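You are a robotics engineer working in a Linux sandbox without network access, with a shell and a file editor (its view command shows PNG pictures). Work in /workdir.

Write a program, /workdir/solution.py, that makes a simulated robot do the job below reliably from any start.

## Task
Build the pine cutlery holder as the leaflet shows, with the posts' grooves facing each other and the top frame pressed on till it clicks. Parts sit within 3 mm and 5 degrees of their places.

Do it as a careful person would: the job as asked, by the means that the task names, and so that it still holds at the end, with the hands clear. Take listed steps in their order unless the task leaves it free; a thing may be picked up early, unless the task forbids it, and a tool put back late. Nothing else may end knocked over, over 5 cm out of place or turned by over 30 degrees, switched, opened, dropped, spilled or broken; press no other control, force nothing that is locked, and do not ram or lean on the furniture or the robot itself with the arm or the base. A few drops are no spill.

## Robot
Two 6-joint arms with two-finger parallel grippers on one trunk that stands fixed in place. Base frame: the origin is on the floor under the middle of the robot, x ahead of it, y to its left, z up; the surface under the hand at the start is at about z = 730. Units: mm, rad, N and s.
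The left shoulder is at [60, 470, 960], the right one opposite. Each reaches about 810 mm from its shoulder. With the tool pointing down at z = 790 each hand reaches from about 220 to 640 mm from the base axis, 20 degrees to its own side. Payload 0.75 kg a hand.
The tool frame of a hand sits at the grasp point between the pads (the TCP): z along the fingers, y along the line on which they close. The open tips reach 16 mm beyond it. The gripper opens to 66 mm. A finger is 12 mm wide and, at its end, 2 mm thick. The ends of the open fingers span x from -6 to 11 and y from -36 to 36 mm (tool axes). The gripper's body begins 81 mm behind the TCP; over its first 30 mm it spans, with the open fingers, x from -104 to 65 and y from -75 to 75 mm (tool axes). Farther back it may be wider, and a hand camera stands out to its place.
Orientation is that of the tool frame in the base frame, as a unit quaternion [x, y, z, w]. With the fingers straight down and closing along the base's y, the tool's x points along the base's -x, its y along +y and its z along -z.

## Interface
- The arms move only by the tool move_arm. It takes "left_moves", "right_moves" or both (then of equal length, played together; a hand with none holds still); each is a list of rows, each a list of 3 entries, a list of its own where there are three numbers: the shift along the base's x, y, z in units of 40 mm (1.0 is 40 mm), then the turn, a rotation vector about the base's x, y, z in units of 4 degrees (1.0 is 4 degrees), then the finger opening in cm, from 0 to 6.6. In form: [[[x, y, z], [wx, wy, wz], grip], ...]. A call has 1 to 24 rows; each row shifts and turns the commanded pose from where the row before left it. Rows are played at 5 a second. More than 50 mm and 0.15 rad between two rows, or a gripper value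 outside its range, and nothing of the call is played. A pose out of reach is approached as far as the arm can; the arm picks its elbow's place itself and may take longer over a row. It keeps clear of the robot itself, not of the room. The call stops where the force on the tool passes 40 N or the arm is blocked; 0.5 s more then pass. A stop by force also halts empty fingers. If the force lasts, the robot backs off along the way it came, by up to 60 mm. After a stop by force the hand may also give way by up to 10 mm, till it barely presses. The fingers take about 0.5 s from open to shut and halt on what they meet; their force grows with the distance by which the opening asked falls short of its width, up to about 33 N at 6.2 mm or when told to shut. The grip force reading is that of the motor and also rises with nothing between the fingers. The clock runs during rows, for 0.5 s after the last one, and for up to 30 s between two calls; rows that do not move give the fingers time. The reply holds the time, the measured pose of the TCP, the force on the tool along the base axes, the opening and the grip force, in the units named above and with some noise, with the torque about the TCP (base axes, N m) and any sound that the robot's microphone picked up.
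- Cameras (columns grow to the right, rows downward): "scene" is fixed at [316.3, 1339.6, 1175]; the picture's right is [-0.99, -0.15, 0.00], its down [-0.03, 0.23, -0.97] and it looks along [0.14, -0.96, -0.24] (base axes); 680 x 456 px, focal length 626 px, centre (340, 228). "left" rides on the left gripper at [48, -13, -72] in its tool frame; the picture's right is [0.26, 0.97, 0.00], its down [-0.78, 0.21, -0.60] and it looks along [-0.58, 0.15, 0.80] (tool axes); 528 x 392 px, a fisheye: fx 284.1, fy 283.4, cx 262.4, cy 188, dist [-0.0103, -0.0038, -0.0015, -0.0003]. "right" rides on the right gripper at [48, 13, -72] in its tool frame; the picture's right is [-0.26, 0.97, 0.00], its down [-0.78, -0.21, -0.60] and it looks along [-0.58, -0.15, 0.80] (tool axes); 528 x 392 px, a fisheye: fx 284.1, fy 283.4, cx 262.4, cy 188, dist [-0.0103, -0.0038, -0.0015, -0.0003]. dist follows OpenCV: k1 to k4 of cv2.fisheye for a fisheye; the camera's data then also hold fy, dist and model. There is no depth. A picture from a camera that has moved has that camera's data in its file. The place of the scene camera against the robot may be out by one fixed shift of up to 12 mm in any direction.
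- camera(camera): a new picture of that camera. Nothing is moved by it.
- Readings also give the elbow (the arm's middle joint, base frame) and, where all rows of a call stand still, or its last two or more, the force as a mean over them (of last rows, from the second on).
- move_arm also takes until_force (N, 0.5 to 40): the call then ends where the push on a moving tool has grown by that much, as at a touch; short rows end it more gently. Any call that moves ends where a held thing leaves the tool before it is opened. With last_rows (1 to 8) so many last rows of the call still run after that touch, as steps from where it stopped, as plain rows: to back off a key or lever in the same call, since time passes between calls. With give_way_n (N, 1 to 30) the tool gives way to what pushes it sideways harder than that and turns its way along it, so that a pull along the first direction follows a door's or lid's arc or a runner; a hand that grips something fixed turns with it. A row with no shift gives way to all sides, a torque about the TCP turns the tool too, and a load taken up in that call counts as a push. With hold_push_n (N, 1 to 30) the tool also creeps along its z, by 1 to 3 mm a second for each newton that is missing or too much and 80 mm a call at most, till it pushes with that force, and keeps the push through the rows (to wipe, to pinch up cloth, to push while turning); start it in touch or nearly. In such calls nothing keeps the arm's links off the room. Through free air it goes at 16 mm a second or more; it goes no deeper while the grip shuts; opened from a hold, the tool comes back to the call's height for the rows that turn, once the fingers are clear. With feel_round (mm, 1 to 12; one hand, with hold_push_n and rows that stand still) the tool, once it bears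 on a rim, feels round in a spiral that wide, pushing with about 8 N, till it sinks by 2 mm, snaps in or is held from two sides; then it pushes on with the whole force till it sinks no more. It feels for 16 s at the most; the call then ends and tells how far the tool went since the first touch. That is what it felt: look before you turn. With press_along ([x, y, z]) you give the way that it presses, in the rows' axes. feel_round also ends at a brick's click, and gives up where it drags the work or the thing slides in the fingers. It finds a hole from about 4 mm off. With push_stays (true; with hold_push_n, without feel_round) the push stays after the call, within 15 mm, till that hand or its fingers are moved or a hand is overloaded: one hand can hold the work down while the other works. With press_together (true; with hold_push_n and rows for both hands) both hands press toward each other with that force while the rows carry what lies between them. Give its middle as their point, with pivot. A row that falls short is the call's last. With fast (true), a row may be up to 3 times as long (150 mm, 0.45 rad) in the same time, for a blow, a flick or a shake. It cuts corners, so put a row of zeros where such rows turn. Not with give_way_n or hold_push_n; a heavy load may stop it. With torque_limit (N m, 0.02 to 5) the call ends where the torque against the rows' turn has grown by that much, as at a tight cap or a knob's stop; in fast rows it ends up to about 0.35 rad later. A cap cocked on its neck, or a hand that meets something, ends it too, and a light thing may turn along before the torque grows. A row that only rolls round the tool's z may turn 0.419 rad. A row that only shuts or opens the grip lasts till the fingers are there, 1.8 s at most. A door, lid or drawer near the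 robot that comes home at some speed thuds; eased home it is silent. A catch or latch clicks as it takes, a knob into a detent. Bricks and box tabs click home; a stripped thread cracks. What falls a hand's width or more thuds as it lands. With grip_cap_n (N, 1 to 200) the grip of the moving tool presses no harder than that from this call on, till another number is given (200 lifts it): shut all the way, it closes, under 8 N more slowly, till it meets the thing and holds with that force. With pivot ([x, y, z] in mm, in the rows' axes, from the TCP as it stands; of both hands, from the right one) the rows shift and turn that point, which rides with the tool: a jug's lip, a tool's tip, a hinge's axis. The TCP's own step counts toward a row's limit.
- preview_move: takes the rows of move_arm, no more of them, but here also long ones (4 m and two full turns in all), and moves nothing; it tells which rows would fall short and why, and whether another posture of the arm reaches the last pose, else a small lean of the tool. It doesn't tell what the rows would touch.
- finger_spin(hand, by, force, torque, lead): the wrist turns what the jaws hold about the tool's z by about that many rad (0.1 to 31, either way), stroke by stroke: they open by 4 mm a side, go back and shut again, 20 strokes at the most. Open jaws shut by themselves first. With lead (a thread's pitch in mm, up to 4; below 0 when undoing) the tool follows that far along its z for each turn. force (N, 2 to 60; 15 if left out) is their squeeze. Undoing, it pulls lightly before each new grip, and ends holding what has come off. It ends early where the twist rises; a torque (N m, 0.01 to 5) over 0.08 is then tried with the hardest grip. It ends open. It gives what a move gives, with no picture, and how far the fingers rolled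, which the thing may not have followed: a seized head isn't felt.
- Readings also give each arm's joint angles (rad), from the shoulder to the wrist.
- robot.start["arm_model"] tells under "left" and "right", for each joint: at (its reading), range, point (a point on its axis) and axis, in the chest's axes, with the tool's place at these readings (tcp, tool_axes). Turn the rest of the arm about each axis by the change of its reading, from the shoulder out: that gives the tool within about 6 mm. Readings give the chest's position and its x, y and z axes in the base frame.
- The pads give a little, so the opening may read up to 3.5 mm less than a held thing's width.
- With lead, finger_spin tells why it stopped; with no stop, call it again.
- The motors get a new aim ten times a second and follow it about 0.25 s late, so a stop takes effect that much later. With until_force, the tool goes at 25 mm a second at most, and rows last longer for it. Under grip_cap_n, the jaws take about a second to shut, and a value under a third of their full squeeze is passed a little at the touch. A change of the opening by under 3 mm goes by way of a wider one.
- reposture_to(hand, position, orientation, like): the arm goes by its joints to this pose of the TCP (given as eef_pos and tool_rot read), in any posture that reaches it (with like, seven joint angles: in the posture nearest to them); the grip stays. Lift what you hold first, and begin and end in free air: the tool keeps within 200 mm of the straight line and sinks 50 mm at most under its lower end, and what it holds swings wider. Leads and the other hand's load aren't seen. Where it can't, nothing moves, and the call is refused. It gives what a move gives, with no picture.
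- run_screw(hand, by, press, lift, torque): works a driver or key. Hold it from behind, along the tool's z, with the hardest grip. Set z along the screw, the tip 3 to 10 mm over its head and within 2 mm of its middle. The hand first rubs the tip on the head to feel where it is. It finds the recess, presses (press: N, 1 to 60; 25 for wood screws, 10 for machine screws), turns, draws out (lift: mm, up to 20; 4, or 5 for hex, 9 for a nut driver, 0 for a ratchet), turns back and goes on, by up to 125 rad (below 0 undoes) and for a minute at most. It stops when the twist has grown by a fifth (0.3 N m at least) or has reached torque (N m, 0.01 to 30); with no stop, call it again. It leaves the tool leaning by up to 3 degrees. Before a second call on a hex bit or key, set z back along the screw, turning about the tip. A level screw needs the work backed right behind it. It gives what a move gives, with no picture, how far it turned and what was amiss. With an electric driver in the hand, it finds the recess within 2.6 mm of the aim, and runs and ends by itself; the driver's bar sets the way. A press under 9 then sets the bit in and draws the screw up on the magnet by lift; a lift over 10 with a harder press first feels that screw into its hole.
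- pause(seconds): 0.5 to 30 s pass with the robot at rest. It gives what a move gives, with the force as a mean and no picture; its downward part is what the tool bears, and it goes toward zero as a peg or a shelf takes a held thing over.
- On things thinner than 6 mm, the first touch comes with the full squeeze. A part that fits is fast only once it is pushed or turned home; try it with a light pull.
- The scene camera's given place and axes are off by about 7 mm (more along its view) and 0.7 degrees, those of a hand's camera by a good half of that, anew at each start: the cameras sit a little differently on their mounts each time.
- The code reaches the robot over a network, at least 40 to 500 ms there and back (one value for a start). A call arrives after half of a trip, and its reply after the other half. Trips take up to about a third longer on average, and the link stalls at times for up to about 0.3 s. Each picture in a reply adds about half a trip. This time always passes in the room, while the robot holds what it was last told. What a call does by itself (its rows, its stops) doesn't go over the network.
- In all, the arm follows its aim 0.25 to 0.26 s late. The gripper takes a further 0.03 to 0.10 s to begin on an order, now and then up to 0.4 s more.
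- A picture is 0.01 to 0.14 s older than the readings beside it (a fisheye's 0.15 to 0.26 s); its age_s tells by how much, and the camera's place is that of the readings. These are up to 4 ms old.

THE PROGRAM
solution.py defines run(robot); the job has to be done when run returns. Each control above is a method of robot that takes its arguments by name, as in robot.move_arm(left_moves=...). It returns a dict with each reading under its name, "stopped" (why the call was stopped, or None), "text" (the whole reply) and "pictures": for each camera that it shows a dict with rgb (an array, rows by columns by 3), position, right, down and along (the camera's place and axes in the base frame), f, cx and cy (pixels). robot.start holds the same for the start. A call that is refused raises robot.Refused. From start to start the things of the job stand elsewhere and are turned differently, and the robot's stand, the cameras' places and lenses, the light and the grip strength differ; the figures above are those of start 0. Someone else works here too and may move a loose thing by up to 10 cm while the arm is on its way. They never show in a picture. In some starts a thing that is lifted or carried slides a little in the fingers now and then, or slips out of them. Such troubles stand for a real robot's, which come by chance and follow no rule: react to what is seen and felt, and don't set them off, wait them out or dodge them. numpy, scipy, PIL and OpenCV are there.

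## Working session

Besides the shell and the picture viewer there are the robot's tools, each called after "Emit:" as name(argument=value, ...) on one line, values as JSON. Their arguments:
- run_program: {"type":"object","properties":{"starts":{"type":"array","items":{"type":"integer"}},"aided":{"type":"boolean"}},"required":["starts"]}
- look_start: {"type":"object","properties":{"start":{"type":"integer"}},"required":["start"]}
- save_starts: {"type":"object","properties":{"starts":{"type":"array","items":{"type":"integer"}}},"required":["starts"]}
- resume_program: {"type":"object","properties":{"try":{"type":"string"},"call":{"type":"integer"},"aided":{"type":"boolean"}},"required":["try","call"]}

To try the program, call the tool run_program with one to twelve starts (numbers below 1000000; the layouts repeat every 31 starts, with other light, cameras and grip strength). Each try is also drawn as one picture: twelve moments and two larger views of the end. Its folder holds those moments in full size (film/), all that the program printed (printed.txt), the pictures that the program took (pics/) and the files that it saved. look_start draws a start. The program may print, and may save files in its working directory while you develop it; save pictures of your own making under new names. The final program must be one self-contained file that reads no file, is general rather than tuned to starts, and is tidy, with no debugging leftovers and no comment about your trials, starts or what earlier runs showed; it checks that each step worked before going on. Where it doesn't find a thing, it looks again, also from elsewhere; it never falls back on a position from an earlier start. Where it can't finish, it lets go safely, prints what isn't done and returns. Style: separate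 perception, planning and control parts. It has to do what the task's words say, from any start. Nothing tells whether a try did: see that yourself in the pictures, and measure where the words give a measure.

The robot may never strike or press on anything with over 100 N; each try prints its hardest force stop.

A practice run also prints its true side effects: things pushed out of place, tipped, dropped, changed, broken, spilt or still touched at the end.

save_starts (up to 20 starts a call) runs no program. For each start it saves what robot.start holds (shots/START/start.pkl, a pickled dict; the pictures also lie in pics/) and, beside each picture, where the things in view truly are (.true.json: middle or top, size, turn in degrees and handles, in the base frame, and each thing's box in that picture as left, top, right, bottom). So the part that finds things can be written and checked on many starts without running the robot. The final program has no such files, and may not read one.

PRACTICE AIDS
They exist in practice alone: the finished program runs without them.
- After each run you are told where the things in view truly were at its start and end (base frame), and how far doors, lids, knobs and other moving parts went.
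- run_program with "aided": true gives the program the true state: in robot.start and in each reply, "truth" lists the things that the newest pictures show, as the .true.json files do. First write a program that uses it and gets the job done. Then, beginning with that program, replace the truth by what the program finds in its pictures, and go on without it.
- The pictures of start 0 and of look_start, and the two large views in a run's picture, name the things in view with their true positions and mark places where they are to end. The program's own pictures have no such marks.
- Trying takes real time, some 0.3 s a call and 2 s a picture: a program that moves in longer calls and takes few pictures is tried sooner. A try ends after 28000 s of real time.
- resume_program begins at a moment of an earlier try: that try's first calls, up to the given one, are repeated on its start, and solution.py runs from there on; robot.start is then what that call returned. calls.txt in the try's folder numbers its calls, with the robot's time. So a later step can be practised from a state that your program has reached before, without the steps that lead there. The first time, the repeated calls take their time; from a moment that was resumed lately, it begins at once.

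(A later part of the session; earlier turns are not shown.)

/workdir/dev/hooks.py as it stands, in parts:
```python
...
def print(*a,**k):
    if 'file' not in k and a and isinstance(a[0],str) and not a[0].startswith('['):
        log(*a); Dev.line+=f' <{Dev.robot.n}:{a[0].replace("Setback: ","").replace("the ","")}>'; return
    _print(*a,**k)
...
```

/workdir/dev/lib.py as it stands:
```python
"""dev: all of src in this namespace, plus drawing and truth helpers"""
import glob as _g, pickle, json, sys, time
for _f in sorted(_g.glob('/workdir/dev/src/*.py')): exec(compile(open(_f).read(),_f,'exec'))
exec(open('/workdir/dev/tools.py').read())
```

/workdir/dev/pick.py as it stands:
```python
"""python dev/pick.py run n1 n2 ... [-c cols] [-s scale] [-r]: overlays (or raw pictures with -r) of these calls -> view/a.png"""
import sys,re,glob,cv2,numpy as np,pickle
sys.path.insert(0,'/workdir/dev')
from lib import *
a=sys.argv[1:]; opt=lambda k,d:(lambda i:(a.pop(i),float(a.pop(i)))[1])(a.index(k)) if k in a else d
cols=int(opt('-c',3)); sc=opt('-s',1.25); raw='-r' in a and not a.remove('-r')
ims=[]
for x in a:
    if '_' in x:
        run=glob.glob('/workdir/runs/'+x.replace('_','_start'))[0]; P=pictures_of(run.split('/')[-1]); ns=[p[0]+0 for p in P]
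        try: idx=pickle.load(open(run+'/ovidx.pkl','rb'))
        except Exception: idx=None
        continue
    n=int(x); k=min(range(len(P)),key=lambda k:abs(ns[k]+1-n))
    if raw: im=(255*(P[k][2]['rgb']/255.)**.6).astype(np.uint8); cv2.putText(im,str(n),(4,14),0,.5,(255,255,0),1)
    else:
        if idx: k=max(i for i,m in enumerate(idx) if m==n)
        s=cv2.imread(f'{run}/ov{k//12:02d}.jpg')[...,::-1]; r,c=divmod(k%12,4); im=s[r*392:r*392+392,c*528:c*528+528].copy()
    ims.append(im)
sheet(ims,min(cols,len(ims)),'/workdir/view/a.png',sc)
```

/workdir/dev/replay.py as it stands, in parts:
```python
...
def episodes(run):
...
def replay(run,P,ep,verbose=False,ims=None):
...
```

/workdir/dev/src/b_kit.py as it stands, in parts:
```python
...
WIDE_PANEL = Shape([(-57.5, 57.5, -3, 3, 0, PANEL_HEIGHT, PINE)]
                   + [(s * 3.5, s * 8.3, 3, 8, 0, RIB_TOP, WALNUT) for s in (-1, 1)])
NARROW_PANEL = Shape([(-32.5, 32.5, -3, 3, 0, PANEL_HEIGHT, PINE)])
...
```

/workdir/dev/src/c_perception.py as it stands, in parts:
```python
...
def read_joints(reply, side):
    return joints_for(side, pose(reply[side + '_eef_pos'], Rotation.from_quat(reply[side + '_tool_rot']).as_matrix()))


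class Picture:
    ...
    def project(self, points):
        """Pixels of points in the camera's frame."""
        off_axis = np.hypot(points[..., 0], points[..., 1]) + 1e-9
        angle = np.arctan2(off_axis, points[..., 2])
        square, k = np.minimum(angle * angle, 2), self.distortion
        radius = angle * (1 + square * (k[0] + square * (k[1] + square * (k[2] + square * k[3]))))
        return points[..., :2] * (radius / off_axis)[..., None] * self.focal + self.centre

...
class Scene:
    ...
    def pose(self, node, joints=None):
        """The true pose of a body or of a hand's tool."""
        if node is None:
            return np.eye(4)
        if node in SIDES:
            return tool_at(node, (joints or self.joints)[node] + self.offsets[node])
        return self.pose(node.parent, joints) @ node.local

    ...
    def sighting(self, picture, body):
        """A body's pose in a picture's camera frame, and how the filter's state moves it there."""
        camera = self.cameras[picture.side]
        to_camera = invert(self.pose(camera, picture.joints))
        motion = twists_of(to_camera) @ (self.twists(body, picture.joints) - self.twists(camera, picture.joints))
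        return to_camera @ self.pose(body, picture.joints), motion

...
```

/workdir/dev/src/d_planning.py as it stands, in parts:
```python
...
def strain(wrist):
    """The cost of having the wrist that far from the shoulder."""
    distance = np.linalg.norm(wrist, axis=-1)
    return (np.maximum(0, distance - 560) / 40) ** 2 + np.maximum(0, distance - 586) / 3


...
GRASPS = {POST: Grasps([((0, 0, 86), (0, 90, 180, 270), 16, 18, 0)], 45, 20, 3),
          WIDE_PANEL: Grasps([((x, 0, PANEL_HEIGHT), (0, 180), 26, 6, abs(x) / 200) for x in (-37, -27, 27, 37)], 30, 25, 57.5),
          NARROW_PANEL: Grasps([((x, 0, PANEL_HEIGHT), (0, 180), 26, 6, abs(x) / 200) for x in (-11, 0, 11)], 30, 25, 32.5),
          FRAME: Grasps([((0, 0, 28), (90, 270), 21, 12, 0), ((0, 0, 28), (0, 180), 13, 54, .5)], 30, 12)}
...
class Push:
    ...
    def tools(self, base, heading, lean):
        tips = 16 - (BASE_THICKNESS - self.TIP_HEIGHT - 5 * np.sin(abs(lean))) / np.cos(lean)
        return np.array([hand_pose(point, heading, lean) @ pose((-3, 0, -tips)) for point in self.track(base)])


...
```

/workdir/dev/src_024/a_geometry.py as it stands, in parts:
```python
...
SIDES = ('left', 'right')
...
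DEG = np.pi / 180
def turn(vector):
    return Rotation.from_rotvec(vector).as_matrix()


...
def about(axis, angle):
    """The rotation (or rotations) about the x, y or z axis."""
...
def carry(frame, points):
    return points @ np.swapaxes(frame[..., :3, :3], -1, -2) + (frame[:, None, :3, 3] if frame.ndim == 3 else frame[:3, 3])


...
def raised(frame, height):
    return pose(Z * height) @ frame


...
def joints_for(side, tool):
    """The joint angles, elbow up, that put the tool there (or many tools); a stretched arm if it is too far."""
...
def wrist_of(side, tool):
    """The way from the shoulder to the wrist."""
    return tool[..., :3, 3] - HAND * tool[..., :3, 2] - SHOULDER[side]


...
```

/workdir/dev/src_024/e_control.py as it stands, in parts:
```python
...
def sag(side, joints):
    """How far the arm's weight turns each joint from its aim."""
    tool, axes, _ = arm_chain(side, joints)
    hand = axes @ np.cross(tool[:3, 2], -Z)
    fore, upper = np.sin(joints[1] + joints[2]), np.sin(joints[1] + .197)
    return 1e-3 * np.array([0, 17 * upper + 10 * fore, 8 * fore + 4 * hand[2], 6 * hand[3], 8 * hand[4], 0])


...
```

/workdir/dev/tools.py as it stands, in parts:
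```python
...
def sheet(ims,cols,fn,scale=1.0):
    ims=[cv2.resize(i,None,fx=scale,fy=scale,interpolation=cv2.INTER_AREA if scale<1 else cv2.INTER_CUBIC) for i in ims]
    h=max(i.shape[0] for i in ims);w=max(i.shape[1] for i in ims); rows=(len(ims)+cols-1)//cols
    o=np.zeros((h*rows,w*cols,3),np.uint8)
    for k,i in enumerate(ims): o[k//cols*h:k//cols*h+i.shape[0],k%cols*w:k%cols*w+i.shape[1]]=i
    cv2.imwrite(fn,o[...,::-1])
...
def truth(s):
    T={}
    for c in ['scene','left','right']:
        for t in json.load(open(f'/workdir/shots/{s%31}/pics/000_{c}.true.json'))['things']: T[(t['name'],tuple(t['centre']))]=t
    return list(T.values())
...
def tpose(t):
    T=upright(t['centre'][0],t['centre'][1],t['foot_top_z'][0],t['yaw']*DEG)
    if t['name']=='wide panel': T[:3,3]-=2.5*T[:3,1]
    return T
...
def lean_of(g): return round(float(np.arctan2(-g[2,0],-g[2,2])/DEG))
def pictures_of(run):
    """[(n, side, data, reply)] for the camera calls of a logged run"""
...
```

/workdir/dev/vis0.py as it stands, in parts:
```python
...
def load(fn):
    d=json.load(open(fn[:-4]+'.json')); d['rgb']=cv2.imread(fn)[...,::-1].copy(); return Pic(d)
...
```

```bash
cd /workdir; grep -n "look pick\|^\[[0-9]* t[0-9]*\] ==" runs/026_start160/detail.txt | cut -c1-140 | head -60; grep "==\|slid to" runs/026_start172/detail.txt | cut -c1-140
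```

```text
7:[22 t50] == corner post left part 2 lean 20 at [ 0.  2. 87.] slot [-62.  37.] cost 0.9
8:[25 t62] look pick ov0 True part 2:82/0.92/0.78 post board:24/0.99/0.99 p0
9:[27 t66] look pick ov0 True part 2:93/0.82/0.86 post board:21/0.81/1.00 p0
11:[30 t71] look pick held 0.84 0.18 0.84 0.66 0.06 -0.27 part 2:93/0.82/0.89 p4,p12
24:[53 t106] == corner post right part 2 lean 0 at [ 2.  0. 86.] slot [-62.  37.] cost 0.5
25:[53 t106] == slide (459,-101,-22) -> (387,-93,98)
26:[60 t125] look pick ov1 True part 2:55/0.95/0.87 base:106/0.89/0.97 b0
27:[62 t129] look pick ov1 True part 2:47/0.87/0.98 base:76/0.88/0.99 b0
28:[64 t132] look pick ov1 True part 2:65/0.92/0.76 base:77/0.89/0.98 b0
30:[67 t135] look pick held -0.95 0.02 -0.45 0.52 -0.23 -0.08 part 2:48/0.91/0.96 p4
38:[83 t167] == corner post left part 1 lean 10 at [ 2.  0. 86.] slot [62. 37.] cost 0.2
39:[86 t178] look pick ov2 True part 1:68/0.84/0.76 post board:28/0.78/1.00 p0
40:[88 t183] look pick ov2 True part 1:66/0.88/0.75 post board:21/1.00/1.00 p0
42:[91 t187] look pick held -1.33 0.19 -0.73 0.43 0.17 0.11 part 1:64/0.87/0.79 p4,p12
55:[114 t222] == corner post left part 3 lean 15 at [ 0.  2. 87.] slot [ 62. -37.] cost 0.6
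56:[116 t228] look pick ov3 True part 3:94/0.87/0.67 post board:20/1.00/0.98 p0
57:[118 t231] look pick ov3 True part 3:93/0.90/0.83 post board:9/1.00/0.95 p0
58:[120 t234] look pick ov3 True part 3:93/0.83/0.78 post board:9/1.00/1.00 p0
60:[123 t239] look pick held -0.36 0.23 0.64 -0.44 -0.57 0.17 part 3:89/0.72/0.81 p4,p12
76:[150 t281] == corner post right part 4 lean 15 at [ 0.  2. 87.] slot [-62. -37.] cost 0.7
77:[157 t300] look pick ov4 True part 4:51/0.95/0.89 post board:50/1.00/0.98 p0
78:[159 t304] look pick ov4 True part 4:49/0.93/1.00 post board:49/0.99/0.97 p0
79:[161 t307] look pick ov5 True part 4:49/0.94/1.00 post board:50/0.99/0.98 p0
81:[164 t312] look pick held 0.56 0.09 1.88 -0.70 -0.36 0.08 part 4:65/0.93/0.77 p4
106:[203 t380] == wide panel left part 5 lean 15 at [-32.   0.  78.] slot [ 0. 37.] cost 2.0
107:[210 t401] look pick ov6 True part 5:73/0.92/0.85 post board:20/1.00/1.00 p0
108:[212 t405] look pick ov6 True part 5:70/0.86/0.73 post board:17/0.98/0.93 p0
110:[215 t409] look pick held -1.31 0.32 -1.23 0.04 0.16 0.19 part 5:45/0.93/0.67 p4
126:[245 t458] == wide panel left part 6 lean 25 at [31.  0. 79.] slot [  0. -37.] cost 2.8
127:[247 t464] look pick ov7 True part 6:93/0.89/0.76 post board:32/1.00/0.96 p0
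128:[249 t468] look pick ov7 True part 6:105/0.81/0.79 post board:17/1.00/1.00 p0
129:[251 t471] look pick ov7 True part 6:104/0.89/0.78 post board:19/1.00/0.97 p0
130:[253 t474] look pick ov7 True part 6:106/0.86/0.77 post board:19/1.00/0.99 p0
132:[256 t478] look pick held -1.06 0.06 0.15 0.15 -0.53 0.28 part 6:61/0.91/0.84 p4
190:[343 t628] == end panel right part 7 lean 0 at [ 9.  0. 78.] slot [62.  0.] cost 0.1
191:[349 t645] look pick ov10 True part 7:45/0.88/0.88 panel board:25/0.90/0.99 p0
192:[351 t649] look pick ov10 True part 7:45/0.92/0.85 panel board:12/0.73/0.99 p0
194:[354 t654] look pick held -2.57 -0.03 -1.59 -0.05 -0.14 0.11 part 7:50/0.92/1.00 p4
229:[410 t751] == end panel right part 8 lean -5 at [-1.  0. 77.] slot [-62.   0.] cost 0.1
230:[412 t758] look pick ov12 True part 8:45/0.98/0.96 panel board:21/1.00/1.00 p0
231:[414 t762] look pick ov12 True part 8:45/0.91/0.82 panel board:17/1.00/1.00 p0
232:[416 t764] look pick ov12 True part 8:45/0.92/0.83 panel board:17/1.00/0.96 p0
234:[419 t769] look pick held 0.13 0.04 -0.62 -0.10 -0.06 -0.01 part 8:50/0.94/0.94 p4
268:[475 t863] == divider right part 9 lean -5 at [-1.  0. 77.] slot [0. 0.] cost 0.1
269:[477 t869] look pick ov14 True part 9:45/0.92/0.96 panel board:27/1.00/0.96 p0
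270:[479 t873] look pick ov14 True part 9:45/0.86/0.92 panel board:13/1.00/1.00 p0
271:[481 t875] look pick ov15 True part 9:45/0.89/0.94 panel board:13/1.00/1.00 p0
273:[484 t880] look pick held -1.31 0.02 -1.23 0.55 0.08 0.19 part 9:51/0.92/0.99 p4
290:[515 t928] == top frame right top frame lean 0 at [ 0.  2. 23.] slot [0. 0.] cost 0.0
291:[517 t935] look pick ov16 True top frame:142/0.84/0.88 top frame:142/0.84/0.88 t0
292:[519 t939] look pick ov16 True top frame:126/0.75/0.80 top frame:126/0.75/0.80 t0
293:[521 t942] look pick ov16 True top frame:126/0.76/0.87 top frame:126/0.76/0.87 t0
295:[524 t946] look pick held 2.49 0.13 0.32 0.04 0.45 -0.14 top frame:140/0.76/0.87 t4,t12
[21 t39] == push left 20 at [80. 42.] (564,66,37) -> (548,51,48)
[30 t61] == push left 10 at [66. 55.] (553,59,47) -> (559,53,40)
[39 t82] == push left 10 at [-80.  42.] (558,53,40) -> (567,59,35)
[48 t101] == push left 20 at [66. 55.] (561,56,38) -> (565,50,32)
[57 t121] == push left 20 at [66. 55.] (566,49,31) -> (570,42,25)
[66 t141] == push left 10 at [-80.  42.] (569,43,26) -> (580,47,21)
[75 t159] == push left 20 at [42. 55.] (578,46,23) -> (581,36,18)
[84 t180] == corner post left part 3 lean 35 at [-0. -2. 87.] slot [-62. -37.] cost 3.5
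[141 t260] == corner post right part 3 lean 30 at [ 2.  0. 87.] slot [-62. -37.] cost 3.1
[141 t260] == slide (579,40,13) -> (435,48,97)
[171 t312] slid to (438,50,92) final 0.00 0.00 0.00 0.00 0.00 0.00
[171 t312] == corner post left part 2 lean 0 at [ 0.  2. 86.] slot [ 62. -37.] cost 0.0
[210 t370] == corner post left part 4 lean 10 at [-0. -2. 86.] slot [-62.  37.] cost 0.3
[257 t429] == corner post left part 1 lean 0 at [ 2.  0. 86.] slot [62. 37.] cost 0.0
[298 t485] == wide panel left part 5 lean 0 at [-25.   0.  78.] slot [ 0. 37.] cost 0.3
[344 t550] == wide panel left part 6 lean 5 at [34.  0. 78.] slot [  0. -37.] cost 0.4
[397 t617] == wide panel left part 5 lean 0 at [-25.   0.  78.] slot [ 0. 37.] cost 0.1
[397 t617] == slide (433,56,92) -> (469,56,140)
[419 t648] slid to (473,64,141) final 0.00 0.00 0.00 0.00 0.00 0.00
[419 t648] == wide panel left part 6 lean 0 at [25.  0. 78.] slot [  0. -37.] cost 0.1
[419 t648] == slide (473,64,141) -> (473,56,141)
[440 t672] slid to (476,61,140) final 0.00 0.00 0.00 0.00 0.00 0.00
[440 t672] == wide panel left part 6 lean 0 at [25.  0. 78.] slot [  0. -37.] cost 0.1
[440 t672] == slide (476,61,140) -> (476,53,140)
[463 t697] slid to (479,58,140) final 0.00 0.00 0.00 0.00 0.00 0.00
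[463 t697] == wide panel left part 6 lean 0 at [35.  0. 78.] slot [  0. -37.] cost 0.2
[463 t697] == slide (479,58,140) -> (467,58,140)
[482 t719] slid to (477,59,142) final 0.00 0.00 0.00 0.00 0.00 0.00
[482 t719] == end panel right part 8 lean 30 at [ 4.  0. 80.] slot [-62.   0.] cost 3.7
[556 t821] == wide panel left part 6 lean 0 at [35.  0. 78.] slot [  0. -37.] cost 0.2
[556 t821] == slide (475,59,142) -> (451,19,178)
[583 t864] slid to (454,29,179) final 0.00 0.00 0.00 0.00 0.00 0.00
[583 t864] == end panel right part 7 lean -15 at [-10.  -0.  77.] slot [62.  0.] cost 0.9
[648 t957] == divider right part 9 lean -30 at [ 8.  0. 78.] slot [0. 0.] cost 4.9
[692 t1009] == top frame right top frame lean 25 at [ 0.  4. 24.] slot [0. 0.] cost 1.3
```

```bash
cd /workdir; python dev/pick.py 026_160 86 210 247 412 -r -c 2 -s 1.5
```

```text
(no output)
```

View /workdir/view/a.png

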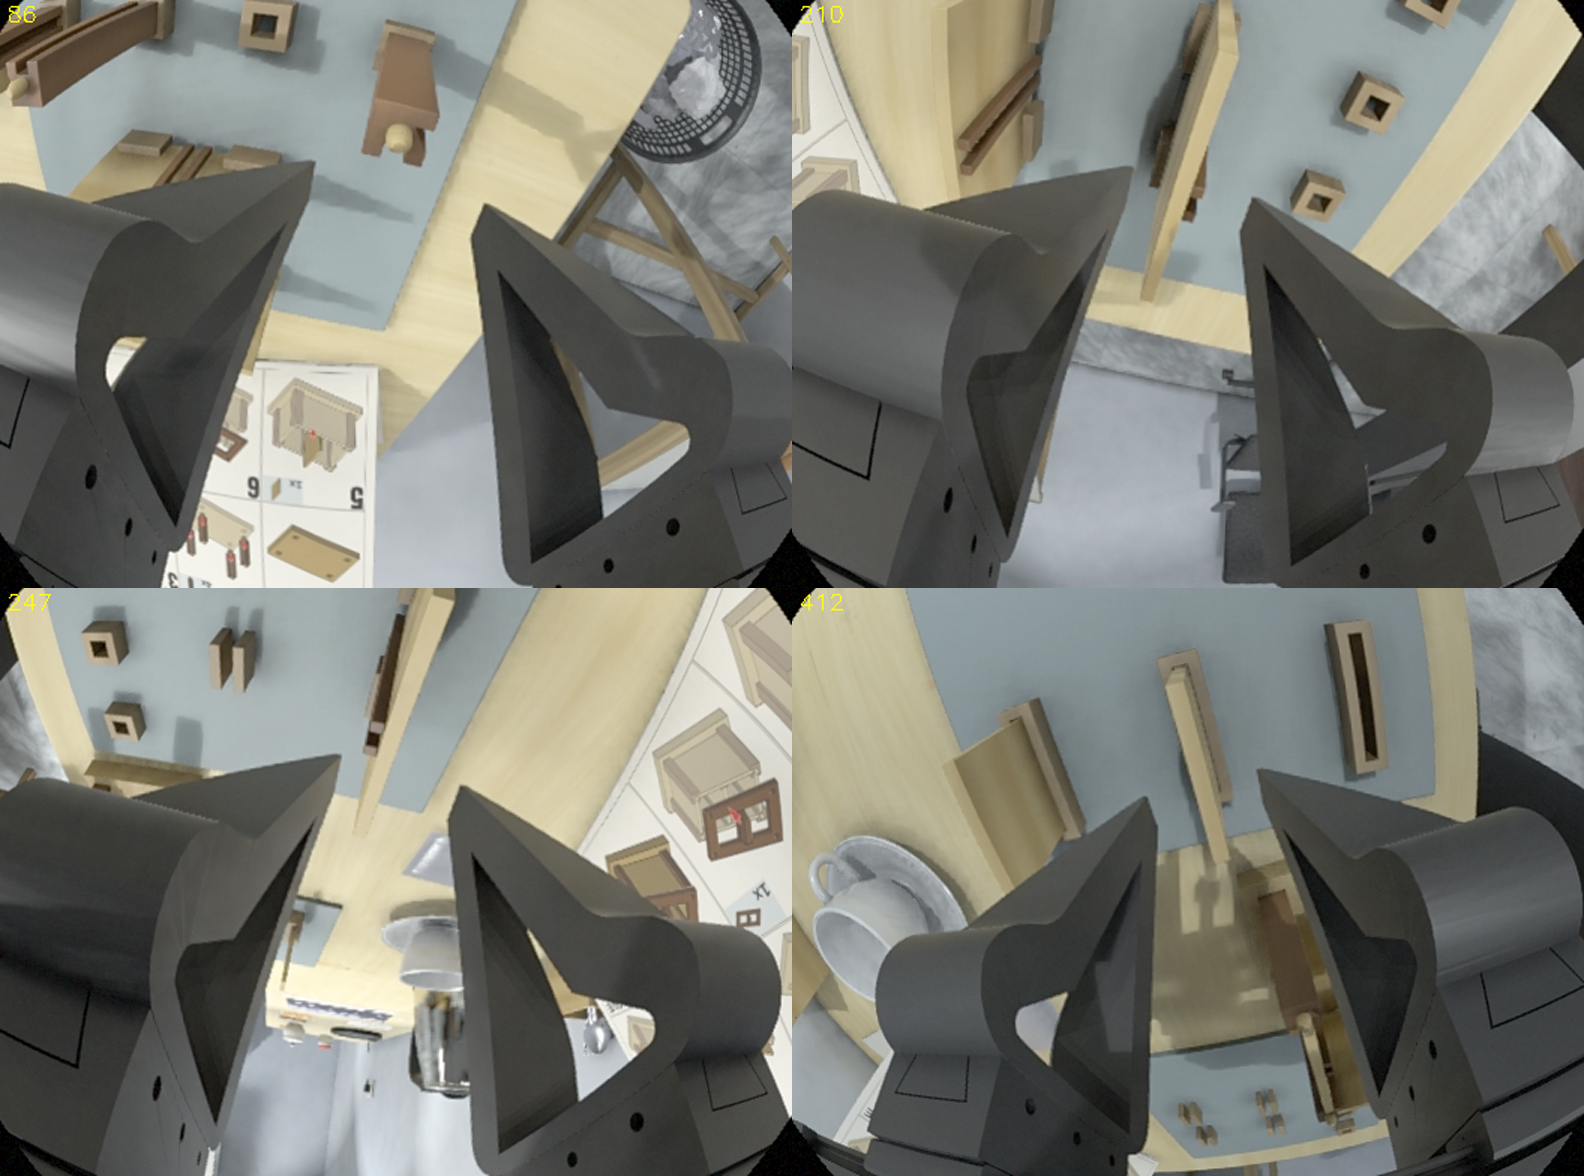

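```bash
cd /workdir/dev; cat > t37.py <<'EOF'
from lib import *
L=pickle.load(open('/workdir/runs/026_start174/log.pkl','rb')); side='right'; T=None
for n,(name,a,o) in enumerate(L[:520],1):
    if name=='reposture_to' and a['hand']==side: T=pose(a['position'],Rotation.from_quat(a['orientation']).as_matrix())
    if name=='move_arm' and side+'_moves' in a:
        for s,w,g in a[side+'_moves']: T=pose(T[:3,3]+np.round(np.array(s)*40,1),turn(np.array(w)*4*DEG)@T[:3,:3])
        q=read_joints(o,side)
        if n>455 or n<20 or 380<n<425: print(n,len(a[side+'_moves']),((q-joints_for(side,T)-sag(side,q))*1e3).round(0),o['right_contact_force'],o['right_grip_width'])
EOF
python t37.py
```

```text
3 18 [-1.  4.  1. -1.  2. -2.] [-0.6, -1.4, -1.2] 65.8
4 1 [-1.  4.  0. -1.  3. -2.] [0.1, -1.4, -1.6] 65.8
6 11 [ 2. -4.  9. -0. -0.  5.] [-4.6, -1.5, -4.7] 65.8
7 1 [ 2. -4.  8. -0.  1.  5.] [-4.1, -2.3, -4.2] 65.8
9 8 [ 3. -3.  4.  0.  1.  1.] [2.2, 1.1, 1.2] 65.8
10 1 [ 3. -3.  4.  0.  1.  1.] [1.9, 1.4, 2.0] 65.8
12 17 [-2. -5.  2.  2. -1. -5.] [-0.7, 0.2, -0.9] 65.8
381 12 [-2.  6. -2.  3. -3. -6.] [5.3, 3.1, 1.7] 65.8
382 1 [-2.  6. -1.  3. -4. -6.] [6.0, 3.0, 2.5] 65.8
384 14 [ 8.  0. -1. -4. -1.  6.] [0.9, 0.6, 2.6] 65.8
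423 23 [ -6. -13.   9.  -3.   1.   7.] [-7.2, -4.6, 0.2] 27.7
424 5 [-2. -7.  5. -3. -0.  0.] [-2.9, -1.6, -1.4] 27.7
456 1 [ -1. -14.  -5.  -0.  -1.  -8.] [0.4, 1.4, 2.1] 4.8
458 10 [ -2. -13. -10.   5.   4.  -7.] [0.5, 1.1, 3.5] 4.8
460 3 [ -3. -10. -12.   5.   4.  -8.] [1.1, 1.5, 2.4] 4.8
462 1 [ -3. -12.  -8.   6.   3.  -8.] [1.8, 2.9, 2.6] 4.8
464 1 [ -3.  -7. -15.   5.   8.  -7.] [-1.0, -2.2, 1.0] 4.8
466 3 [ -3. -10. -13.   8.   7. -11.] [0.8, 1.9, 3.2] 4.8
468 4 [ -2. -17. -15.   4.   4.  -8.] [1.5, 0.8, 3.9] 4.8
470 6 [ -3. -27. -17.   7.  -4. -10.] [0.4, 1.1, 8.6] 4.8
472 6 [ -5. -31. -18.   9.  -6.  -9.] [2.0, 0.8, 8.7] 4.9
474 6 [ -5. -27. -13.  -3.  -8.   5.] [2.1, 0.9, 6.5] 4.9
476 6 [ -6. -34. -11.  -1. -13.   2.] [1.8, 1.9, 10.1] 4.9
478 2 [ -6. -39. -15.  -1. -14.  -0.] [-0.4, -0.8, 11.7] 4.9
480 2 [ -5. -21. -12.  -6. -29.   7.] [1.1, 1.8, 2.8] 4.9
481 1 [ -6. -21. -13.   1. -23.   4.] [-1.7, -2.1, -0.1] 27.9
482 17 [   1.  -36.  105.   -7. -118.   18.] [4.3, 10.3, -0.3] 27.9
483 2 [  -2.  -29.   99.  -21. -116.   27.] [8.2, 12.7, 0.4] 27.9
484 24 [ 11. -29.  17.  -4. -43.  16.] [4.2, 2.0, 3.1] 27.9
485 4 [  5. -36.  22.  -3. -41.  17.] [-0.3, -0.5, 0.9] 27.9
490 16 [ -6. -41.  60.   9. -71.   8.] [0.4, -0.3, -0.7] 27.9
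492 11 [ -3. -36.  44.  10. -60.   3.] [-1.2, -0.2, -1.5] 27.9
494 14 [  7. -41.  25.  -4. -42.  13.] [1.5, -0.1, 1.7] 27.9
499 24 [   0.  -79.  146.  -11. -124.   16.] [-5.1, -9.8, -1.1] 27.9
500 2 [  -2.  -85.  163.  -13. -135.   17.] [-6.9, -12.9, -1.8] 27.9
501 5 [   1.  -83.  158.  -12. -143.   20.] [2.6, 4.0, 1.3] 27.9
503 4 [   3.  -82.  177.  -11. -153.   22.] [3.6, 8.0, 0.7] 27.9
504 24 [  7. -31.  20.   1. -47.   9.] [4.8, 0.4, 2.9] 27.9
505 5 [  4. -36.  26.   2. -42.   8.] [0.6, 0.3, 1.0] 27.9
510 16 [ -9. -46.  61.  13. -68.   4.] [-3.8, -1.2, -2.5] 27.9
512 11 [ -7. -31.  40.  13. -60.   2.] [1.1, 1.5, -1.0] 27.9
514 14 [ 10. -36.  24.  -5. -40.  11.] [1.3, -0.4, 2.3] 27.9
519 24 [   1.  -87.  164.   -8. -136.   15.] [-7.8, -12.3, -1.8] 27.9
520 2 [   1.  -85.  157.  -13. -132.   22.] [-7.6, -12.6, -2.9] 27.9
```

```bash
cd /workdir/dev; cat t21.py; grep -n "slip\|leaves\|left the" ../runs/024_start127/detail.txt | cut -c1-250; grep -h "stretched" ../runs/*/printed.txt ../runs/*/detail.txt | cut -c1-220 | head
```

```text
from lib import *
rng=np.random.default_rng(int(sys.argv[1]))
fb=lambda b:f'({b[0,3]:.0f},{b[1,3]:.0f},{yaw_of(b)/DEG:.0f})'
for st in (map(int,sys.argv[2:]) if sys.argv[2:] else range(31)):
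    S,K=true_kit(st); P=Planner(K); t=time.time(); s=f'{st:2d} '; fails=0; worst=0
    while K.steps_left() and fails<3:
        for n in range(8):
            if not K.filled and (r:=P.plan_push()):
                push,side,tools=r; m=push.motion[-1]
                K.base.local=K.base.local@upright(*(m[:2,3]*rng.normal(.9,.1)+rng.normal(0,2,2)),0,yaw_of(m)*rng.normal(1,.2)+rng.normal(0,.04)); s+=f'P{side[0]}{lean_of(tools[0])} '
            elif K.filled and (r:=P.plan_slide()):
                h,way=r; sl=upright(*h.slot[:3,3]); K.base.local=way[-1]@sl@upright(*rng.normal(0,1.5,2),0,rng.choice([-1,1])*(.12 if h.part.shape is POST else .02))@invert(sl); s+=f'[S{h.side[0]}{lean_of(h.grasp)}{h.place.name[0]}{fb(way[-1])}] '
            else: break
        x=P.plan_transfer()
        if not x: s+='NONE '; P.shun(); fails+=1; continue
        s+=f'{x.place.name[0]}{x.side[0]}{lean_of(x.grasp)} '; K.settle(x.place,x.slot,x.part); worst=max(worst,x.cost)
    print(s,f'worst {worst:.1f} ({time.time()-t:.0f}s)',flush=True)
250:[445 t729]    ! stopped in row 6 (right hand): the held thing left the tool; the commanded pose is now the measured one ['stopped in row 6 (right hand): the held thing left the tool; the commanded pose is now the measured one']
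251:[445 t732] Setback: the right arm's move ended early: stopped in row 6 (right hand): the held thing left the tool; the commanded pose is now the measured one.
   ! 98 202.7 None ['left hand out of reach, approached as far as the arm can: row 1 (row 1: the arm is stretched; short by 19.0 mm and 0.0 rad)']
```

```bash
cd /workdir/dev; cat > t38.py <<'EOF'
from lib import *
G=GRASPS[WIDE_PANEL]
for n in range(31):
    out=[]
    for t in truth(n):
        if t['name'] in('wide panel','narrow panel'):
            P=tpose(t); g=GRASPS[WIDE_PANEL if t['name'][0]=='w' else NARROW_PANEL]; s=''
            best=min((np.linalg.norm(wrist_of(side,raised(P@g.tools,25)),axis=1)[g.costs<1.05].min(),side) for side in SIDES)
            if best[0]<575: continue
            side=best[1]
            for tilt in (0,3,6):
                r=[]
                for sg in(-1,1):
                    T=raised(P@pose(9*Z,about(0,sg*tilt*DEG))@pose(-9*Z)@g.tools if 0 else P@pose(70*Z,about(0,sg*tilt*DEG))@pose(-70*Z)@g.tools,25)
                    d=np.linalg.norm(wrist_of(side,T),axis=1); c=np.where(d<595,g.costs+strain(wrist_of(side,T)),99); k=c.argmin(); r.append((c[k],lean_of(g.tools[k]),d[k],d.min()))
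                s+=' | tilt %d: cost %.1f lean %d d %.0f min %.0f'%(tilt,*min(r))
            print(n,t['name'][0],t['centre'][:2],side[0],s)
EOF
python t38.py
```

```text
13 w [595.0, 157.0] l  | tilt 0: cost 2.5 lean 25 d 584 min 578 | tilt 3: cost 1.6 lean 15 d 584 min 569 | tilt 6: cost 0.8 lean 5 d 586 min 560
16 w [585.0, 115.0] l  | tilt 0: cost 99.0 lean -30 d 623 min 611 | tilt 3: cost 99.0 lean -30 d 613 min 601 | tilt 6: cost 5.3 lean 30 d 592 min 592
17 n [590.0, -115.0] r  | tilt 0: cost 3.1 lean -30 d 587 min 587 | tilt 3: cost 2.0 lean -25 d 586 min 579 | tilt 6: cost 1.4 lean -20 d 584 min 570
19 n [590.0, -115.0] r  | tilt 0: cost 3.1 lean -30 d 587 min 587 | tilt 3: cost 2.0 lean -25 d 586 min 579 | tilt 6: cost 1.4 lean -20 d 584 min 570
21 w [596.0, 164.0] l  | tilt 0: cost 1.6 lean 15 d 584 min 564 | tilt 3: cost 0.9 lean 10 d 582 min 555 | tilt 6: cost 0.5 lean 5 d 580 min 546
24 w [622.0, 239.0] l  | tilt 0: cost 2.2 lean 20 d 584 min 575 | tilt 3: cost 0.9 lean 10 d 582 min 566 | tilt 6: cost 0.4 lean 5 d 577 min 557
```

```bash
cd /workdir/dev; cat replay.py; cat lib.py; sed -n 60,200p tools.py
```

```text
"""replays the perception of the fits in logged runs: python replay.py batch start[:n] ..."""
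from lib import *
import re,glob,os
PLACES=sum(LEAFLET,[])
def f6(v): return ' '.join(f'{x:5.1f}' for x in np.r_[v[:3],v[3:]/DEG])
class FakeHands: pass
AM=[]; _lm=Scene.let_move
def lm(S,b,a): AM.append(f'{b.name[0]}{a:.0f}'); _lm(S,b,a)
Scene.let_move=lm
def episodes(run):
    L=open(f'/workdir/runs/{run}/detail.txt').read().split('\n'); out=[]
    for i,l in enumerate(L):
        m=re.match(r'\[(\d+) t\d+\] == (\w+ ?\w*) (left|right) (part \d+|top frame) lean (\S+) at .* slot \[\s*(\S+)\s+(\S+?)\s*\]',l)
        if m and '== slide' not in L[i+1] and os.path.exists(f'/workdir/runs/{run}/cp{m[1]}.pkl'):
            ev=[]
            for l in L[i+1:]:
                if ' == ' in l or 'Setback' in l or 'look release' in l: break
                k=re.match(r'\[(\d+) t\d+\]\s+(look pick|shut|carry_over|enter|lower|push_home)',l)
                if k: ev.append((int(k[1]),k[2],l))
            if any(e[1]=='carry_over' for e in ev) and any(e[1]=='shut' for e in ev): out.append((int(m[1]),m[2],m[3],m[4],int(m[5]),(float(m[6]),float(m[7])),ev))
    return out
STOP=int(os.environ.get('STOP',1e9))
def replay(run,P,ep,verbose=False,ims=None):
    n0,pname,side,partname,lean,xy,ev=ep
    d=pickle.load(open(f'/workdir/runs/{run}/cp{n0}.pkl','rb')); j=Job.__new__(Job); S=j.scene=Scene(d['S']['joints']); K=j.kit=Kit(S); Bd={n.name:n for n in S.nodes}
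    for n,(p,l,k) in zip(S.nodes,d['nodes']): n.parent,n.local,n.known=Bd.get(p,p),l,k
    vars(S).update(d['S'])
    for b in K.racks:
        if b.parent in K.boards: K.shelve(b)
    for i,n in d['filled'].items(): K.settle(PLACES[i],min(PLACES[i].slots,key=lambda own:np.abs(own-Bd[n].local)[:3,:3].sum()),Bd[n])
    place=next(p for p in PLACES if p.name==pname and np.allclose(p.slots[0][:2,3],xy)); part=Bd[partname]
    j.hands=FakeHands(); t=None; byn={p[0]+1:p for p in P}; merits=[]; amounts=''
    for n,what,line in ev:
        if what=='shut':
            G=GRASPS[part.shape]; rel=invert(S.pose(part))@S.pose(side)
            k=min(range(len(G.tools)),key=lambda k:np.linalg.norm(offset(G.tools[k],rel)*(1,1,1,100,100,100)))
            t=Transfer(side,part,place,place.slots[0],k,0); S.grip(part,side,t.grasp); j.held=t; first=True; continue
        if n>STOP: break
        _,s,data,reply=byn[n]; S.joints={s:read_joints(reply,s) for s in SIDES}
        p=Picture(data,reply,side,d['H']['white'][side]); j.hands.picture=lambda side:(S.take_in(p),p)[1]
        try:
            if t is None: j.inspect(side,part)
            elif what=='look pick': j.check_hold(t)
            else:
                if first: t.slot=min(place.slots,key=lambda s:abs(offset(S.pose(K.base)@s,S.pose(part))[5]))
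                j.watch(t,give=4 if first else 2 if what=='push_home' else 1); first=False
        except Trouble as e: amounts+='!'; verbose and print(e)
        last=','.join(AM); amounts+=str(len(AM)); AM.clear()
        if t: merits.append((S.merit(p,[part]),S.merit(p,S.family(K.base)))); held=offset(PADS,part.local@t.grasp@PADS)
        if verbose: print(n,what,last,*([f6(j.miss(t)),'|',f6(held),np.round(merits[-1],2),S.runs_in_sight(p,[part])] if t else [np.round(S.support(p,part),2)]))
        if ims is not None: ims.append(draw(S,p,1,text=f'{n} {what}'))
    replay.state=j,t,p
    old=np.array(re.search(r'seen (.*?) \|',ev[-1][2])[1].split(),float)
    print(run[-3:],f'{n0:4d}',pname[0]+side[0],f'{lean:3d} miss',f6(j.miss(t)),'| old',f6(old*(1,1,1,DEG,DEG,DEG)),'| held',f6(held),np.round(np.median(merits[1:],0),2),amounts,flush=True)
if __name__=='__main__':
  for a in sys.argv[2:]:
    st,*ns=a.split(':'); run=f'{sys.argv[1]}_start{st}'; P=pictures_of(run)
    for ep in episodes(run):
        if not ns: replay(run,P,ep)
        elif str(ep[0]) in ns: ims=[]; replay(run,P,ep,True,ims); sheet(ims[:4]+ims[4:-4][::max(1,(len(ims)-8+3)//4)][:4]+ims[-4:],4,'/workdir/view/a.png')
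"""dev: all of src in this namespace, plus drawing and truth helpers"""
import glob as _g, pickle, json, sys, time
for _f in sorted(_g.glob('/workdir/dev/src/*.py')): exec(compile(open(_f).read(),_f,'exec'))
exec(open('/workdir/dev/tools.py').read())
            T=cmd[side]; ps=[]
            for s,w,g in a[side+'_moves']:
                T=pose(T[:3,3]+40*np.array(s),turn(np.array(w)*4*DEG)@T[:3,:3]); ps.append(T)
            cmd[side]=T
            if o['stopped'] or 'out of reach' in o['text'] or 'hold_push_n' in a: cmd[side]=None
            else: out.append((n,name,a,o,side,T,ps))
    return out
def which(robot):
    return min(range(31),key=lambda s:np.linalg.norm(np.r_[shot(s)['left_eef_pos'],shot(s)['right_eef_pos']]-np.r_[robot.start['left_eef_pos'],robot.start['right_eef_pos']]))
def plot(series,w=700,h=450,title=''):
    im=np.full((h,w,3),255,np.uint8); al=np.concatenate([np.array(s) for s in series]); lo,hi=al.min(0),al.max(0)
    f=lambda p:(int(30+(p[0]-lo[0])/(hi[0]-lo[0]+1e-9)*(w-50)),int(h-25-(p[1]-lo[1])/(hi[1]-lo[1]+1e-9)*(h-50)))
    for s,c in zip(series,[(255,0,0),(0,130,0),(0,0,255),(0,0,0)]):
        for a,b in zip(s,s[1:]): cv2.line(im,f(a),f(b),c,1); cv2.circle(im,f(b),2,c,-1)
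    cv2.putText(im,f'{title} x {lo[0]:.1f}..{hi[0]:.1f} y {lo[1]:.1f}..{hi[1]:.1f}',(5,15),0,.5,(0,0,0)); return im
def true_kit(st):
    T=[t for t in truth(st) if 'foot_top_z' in t]; TT={t['name']:tpose(t) for t in T}
    if 'panel board' not in TT: TT['panel board']=upright(505,-190,730,-np.pi/2)
    if 'post board' not in TT: TT['post board']=upright(348,188,730,-85*DEG)
    S=Scene({s:joints_for(s,hand_pose([300,330*SIGN[s],1080])) for s in SIDES}); K=Kit(S)
    for b,n in((K.base,'pine base'),(K.frame,'top frame'),(K.boards[0],'post board'),(K.boards[1],'panel board')): S.put(b,None,TT[n],np.ones(6))
    return S,K
def lean_of(g): return round(float(np.arctan2(-g[2,0],-g[2,2])/DEG))
def pictures_of(run):
    """[(n, side, data, reply)] for the camera calls of a logged run"""
    import glob
    from PIL import Image
    log=pickle.load(open(f'/workdir/runs/{run}/log.pkl','rb')); fs=[f for f in sorted(glob.glob(f'/workdir/runs/{run}/pics/*.png'),key=lambda f:int(f.split('/')[-1].split('_')[0])) if not f.split('/')[-1].startswith('000')]
    out=[]; reply=None; k=0; n=0
    for name,a,o in log:
        if name=='camera':
            if k>=len(fs): break
            d=json.load(open(fs[k][:-3]+'json')); d['rgb']=np.array(Image.open(fs[k]).convert('RGB')); d['file']=fs[k]; k+=1; out.append((n,a['camera'],d,reply))
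        else: reply=o
        n+=name!='start'
    return out
```

```bash
cd /workdir/dev; cat > t39.py <<'EOF'
from replay import *
import replay as R
run='026_start160'; P=pictures_of(run); ims=[]
for n0,stop,bi,boxes in ((245,249,0,[(s*20,s*45,u*3.5,u*9.5,8,26,4) for s in(-1,1) for u in(-1,1)]+[(x-6,x+6,-91,-79,8,21,4) for x in(-100,-34,32,98)]),(410,414,1,[(-75-34,-75+34,y-3.5,y+3.5,8,26,4) for y in(-85,0,85)])):
    ep=[e for e in episodes(run) if e[0]==n0][0]
    for st in (stop-2,):
        R.STOP=st
        try: R.replay(run,P,ep)
        except Exception as e: pass
        j,t,p=R.replay.state; S=j.scene; b=j.kit.boards[bi]; sc=5
        im=cv2.resize((255*(p.rgb/255.)**.7).astype(np.uint8),None,fx=sc,fy=sc,interpolation=cv2.INTER_CUBIC); F=S.sighting(p,b)[0]
        for x0,x1,y0,y1,_,z,_ in boxes:
            for x,y in((x0,y0),(x0,y1),(x1,y0),(x1,y1)):
                u=p.project(carry(F,np.array([x,y,z],float))); cv2.circle(im,tuple(((u+.5)*sc).astype(int)),2,(0,255,0),-1)
        ims.append(im[:750,200:1100] if bi==0 else im[:750,1100:2100])
sheet(ims,2,'/workdir/view/a.png',.9)
EOF
python t39.py
```

```text
(no output)
```

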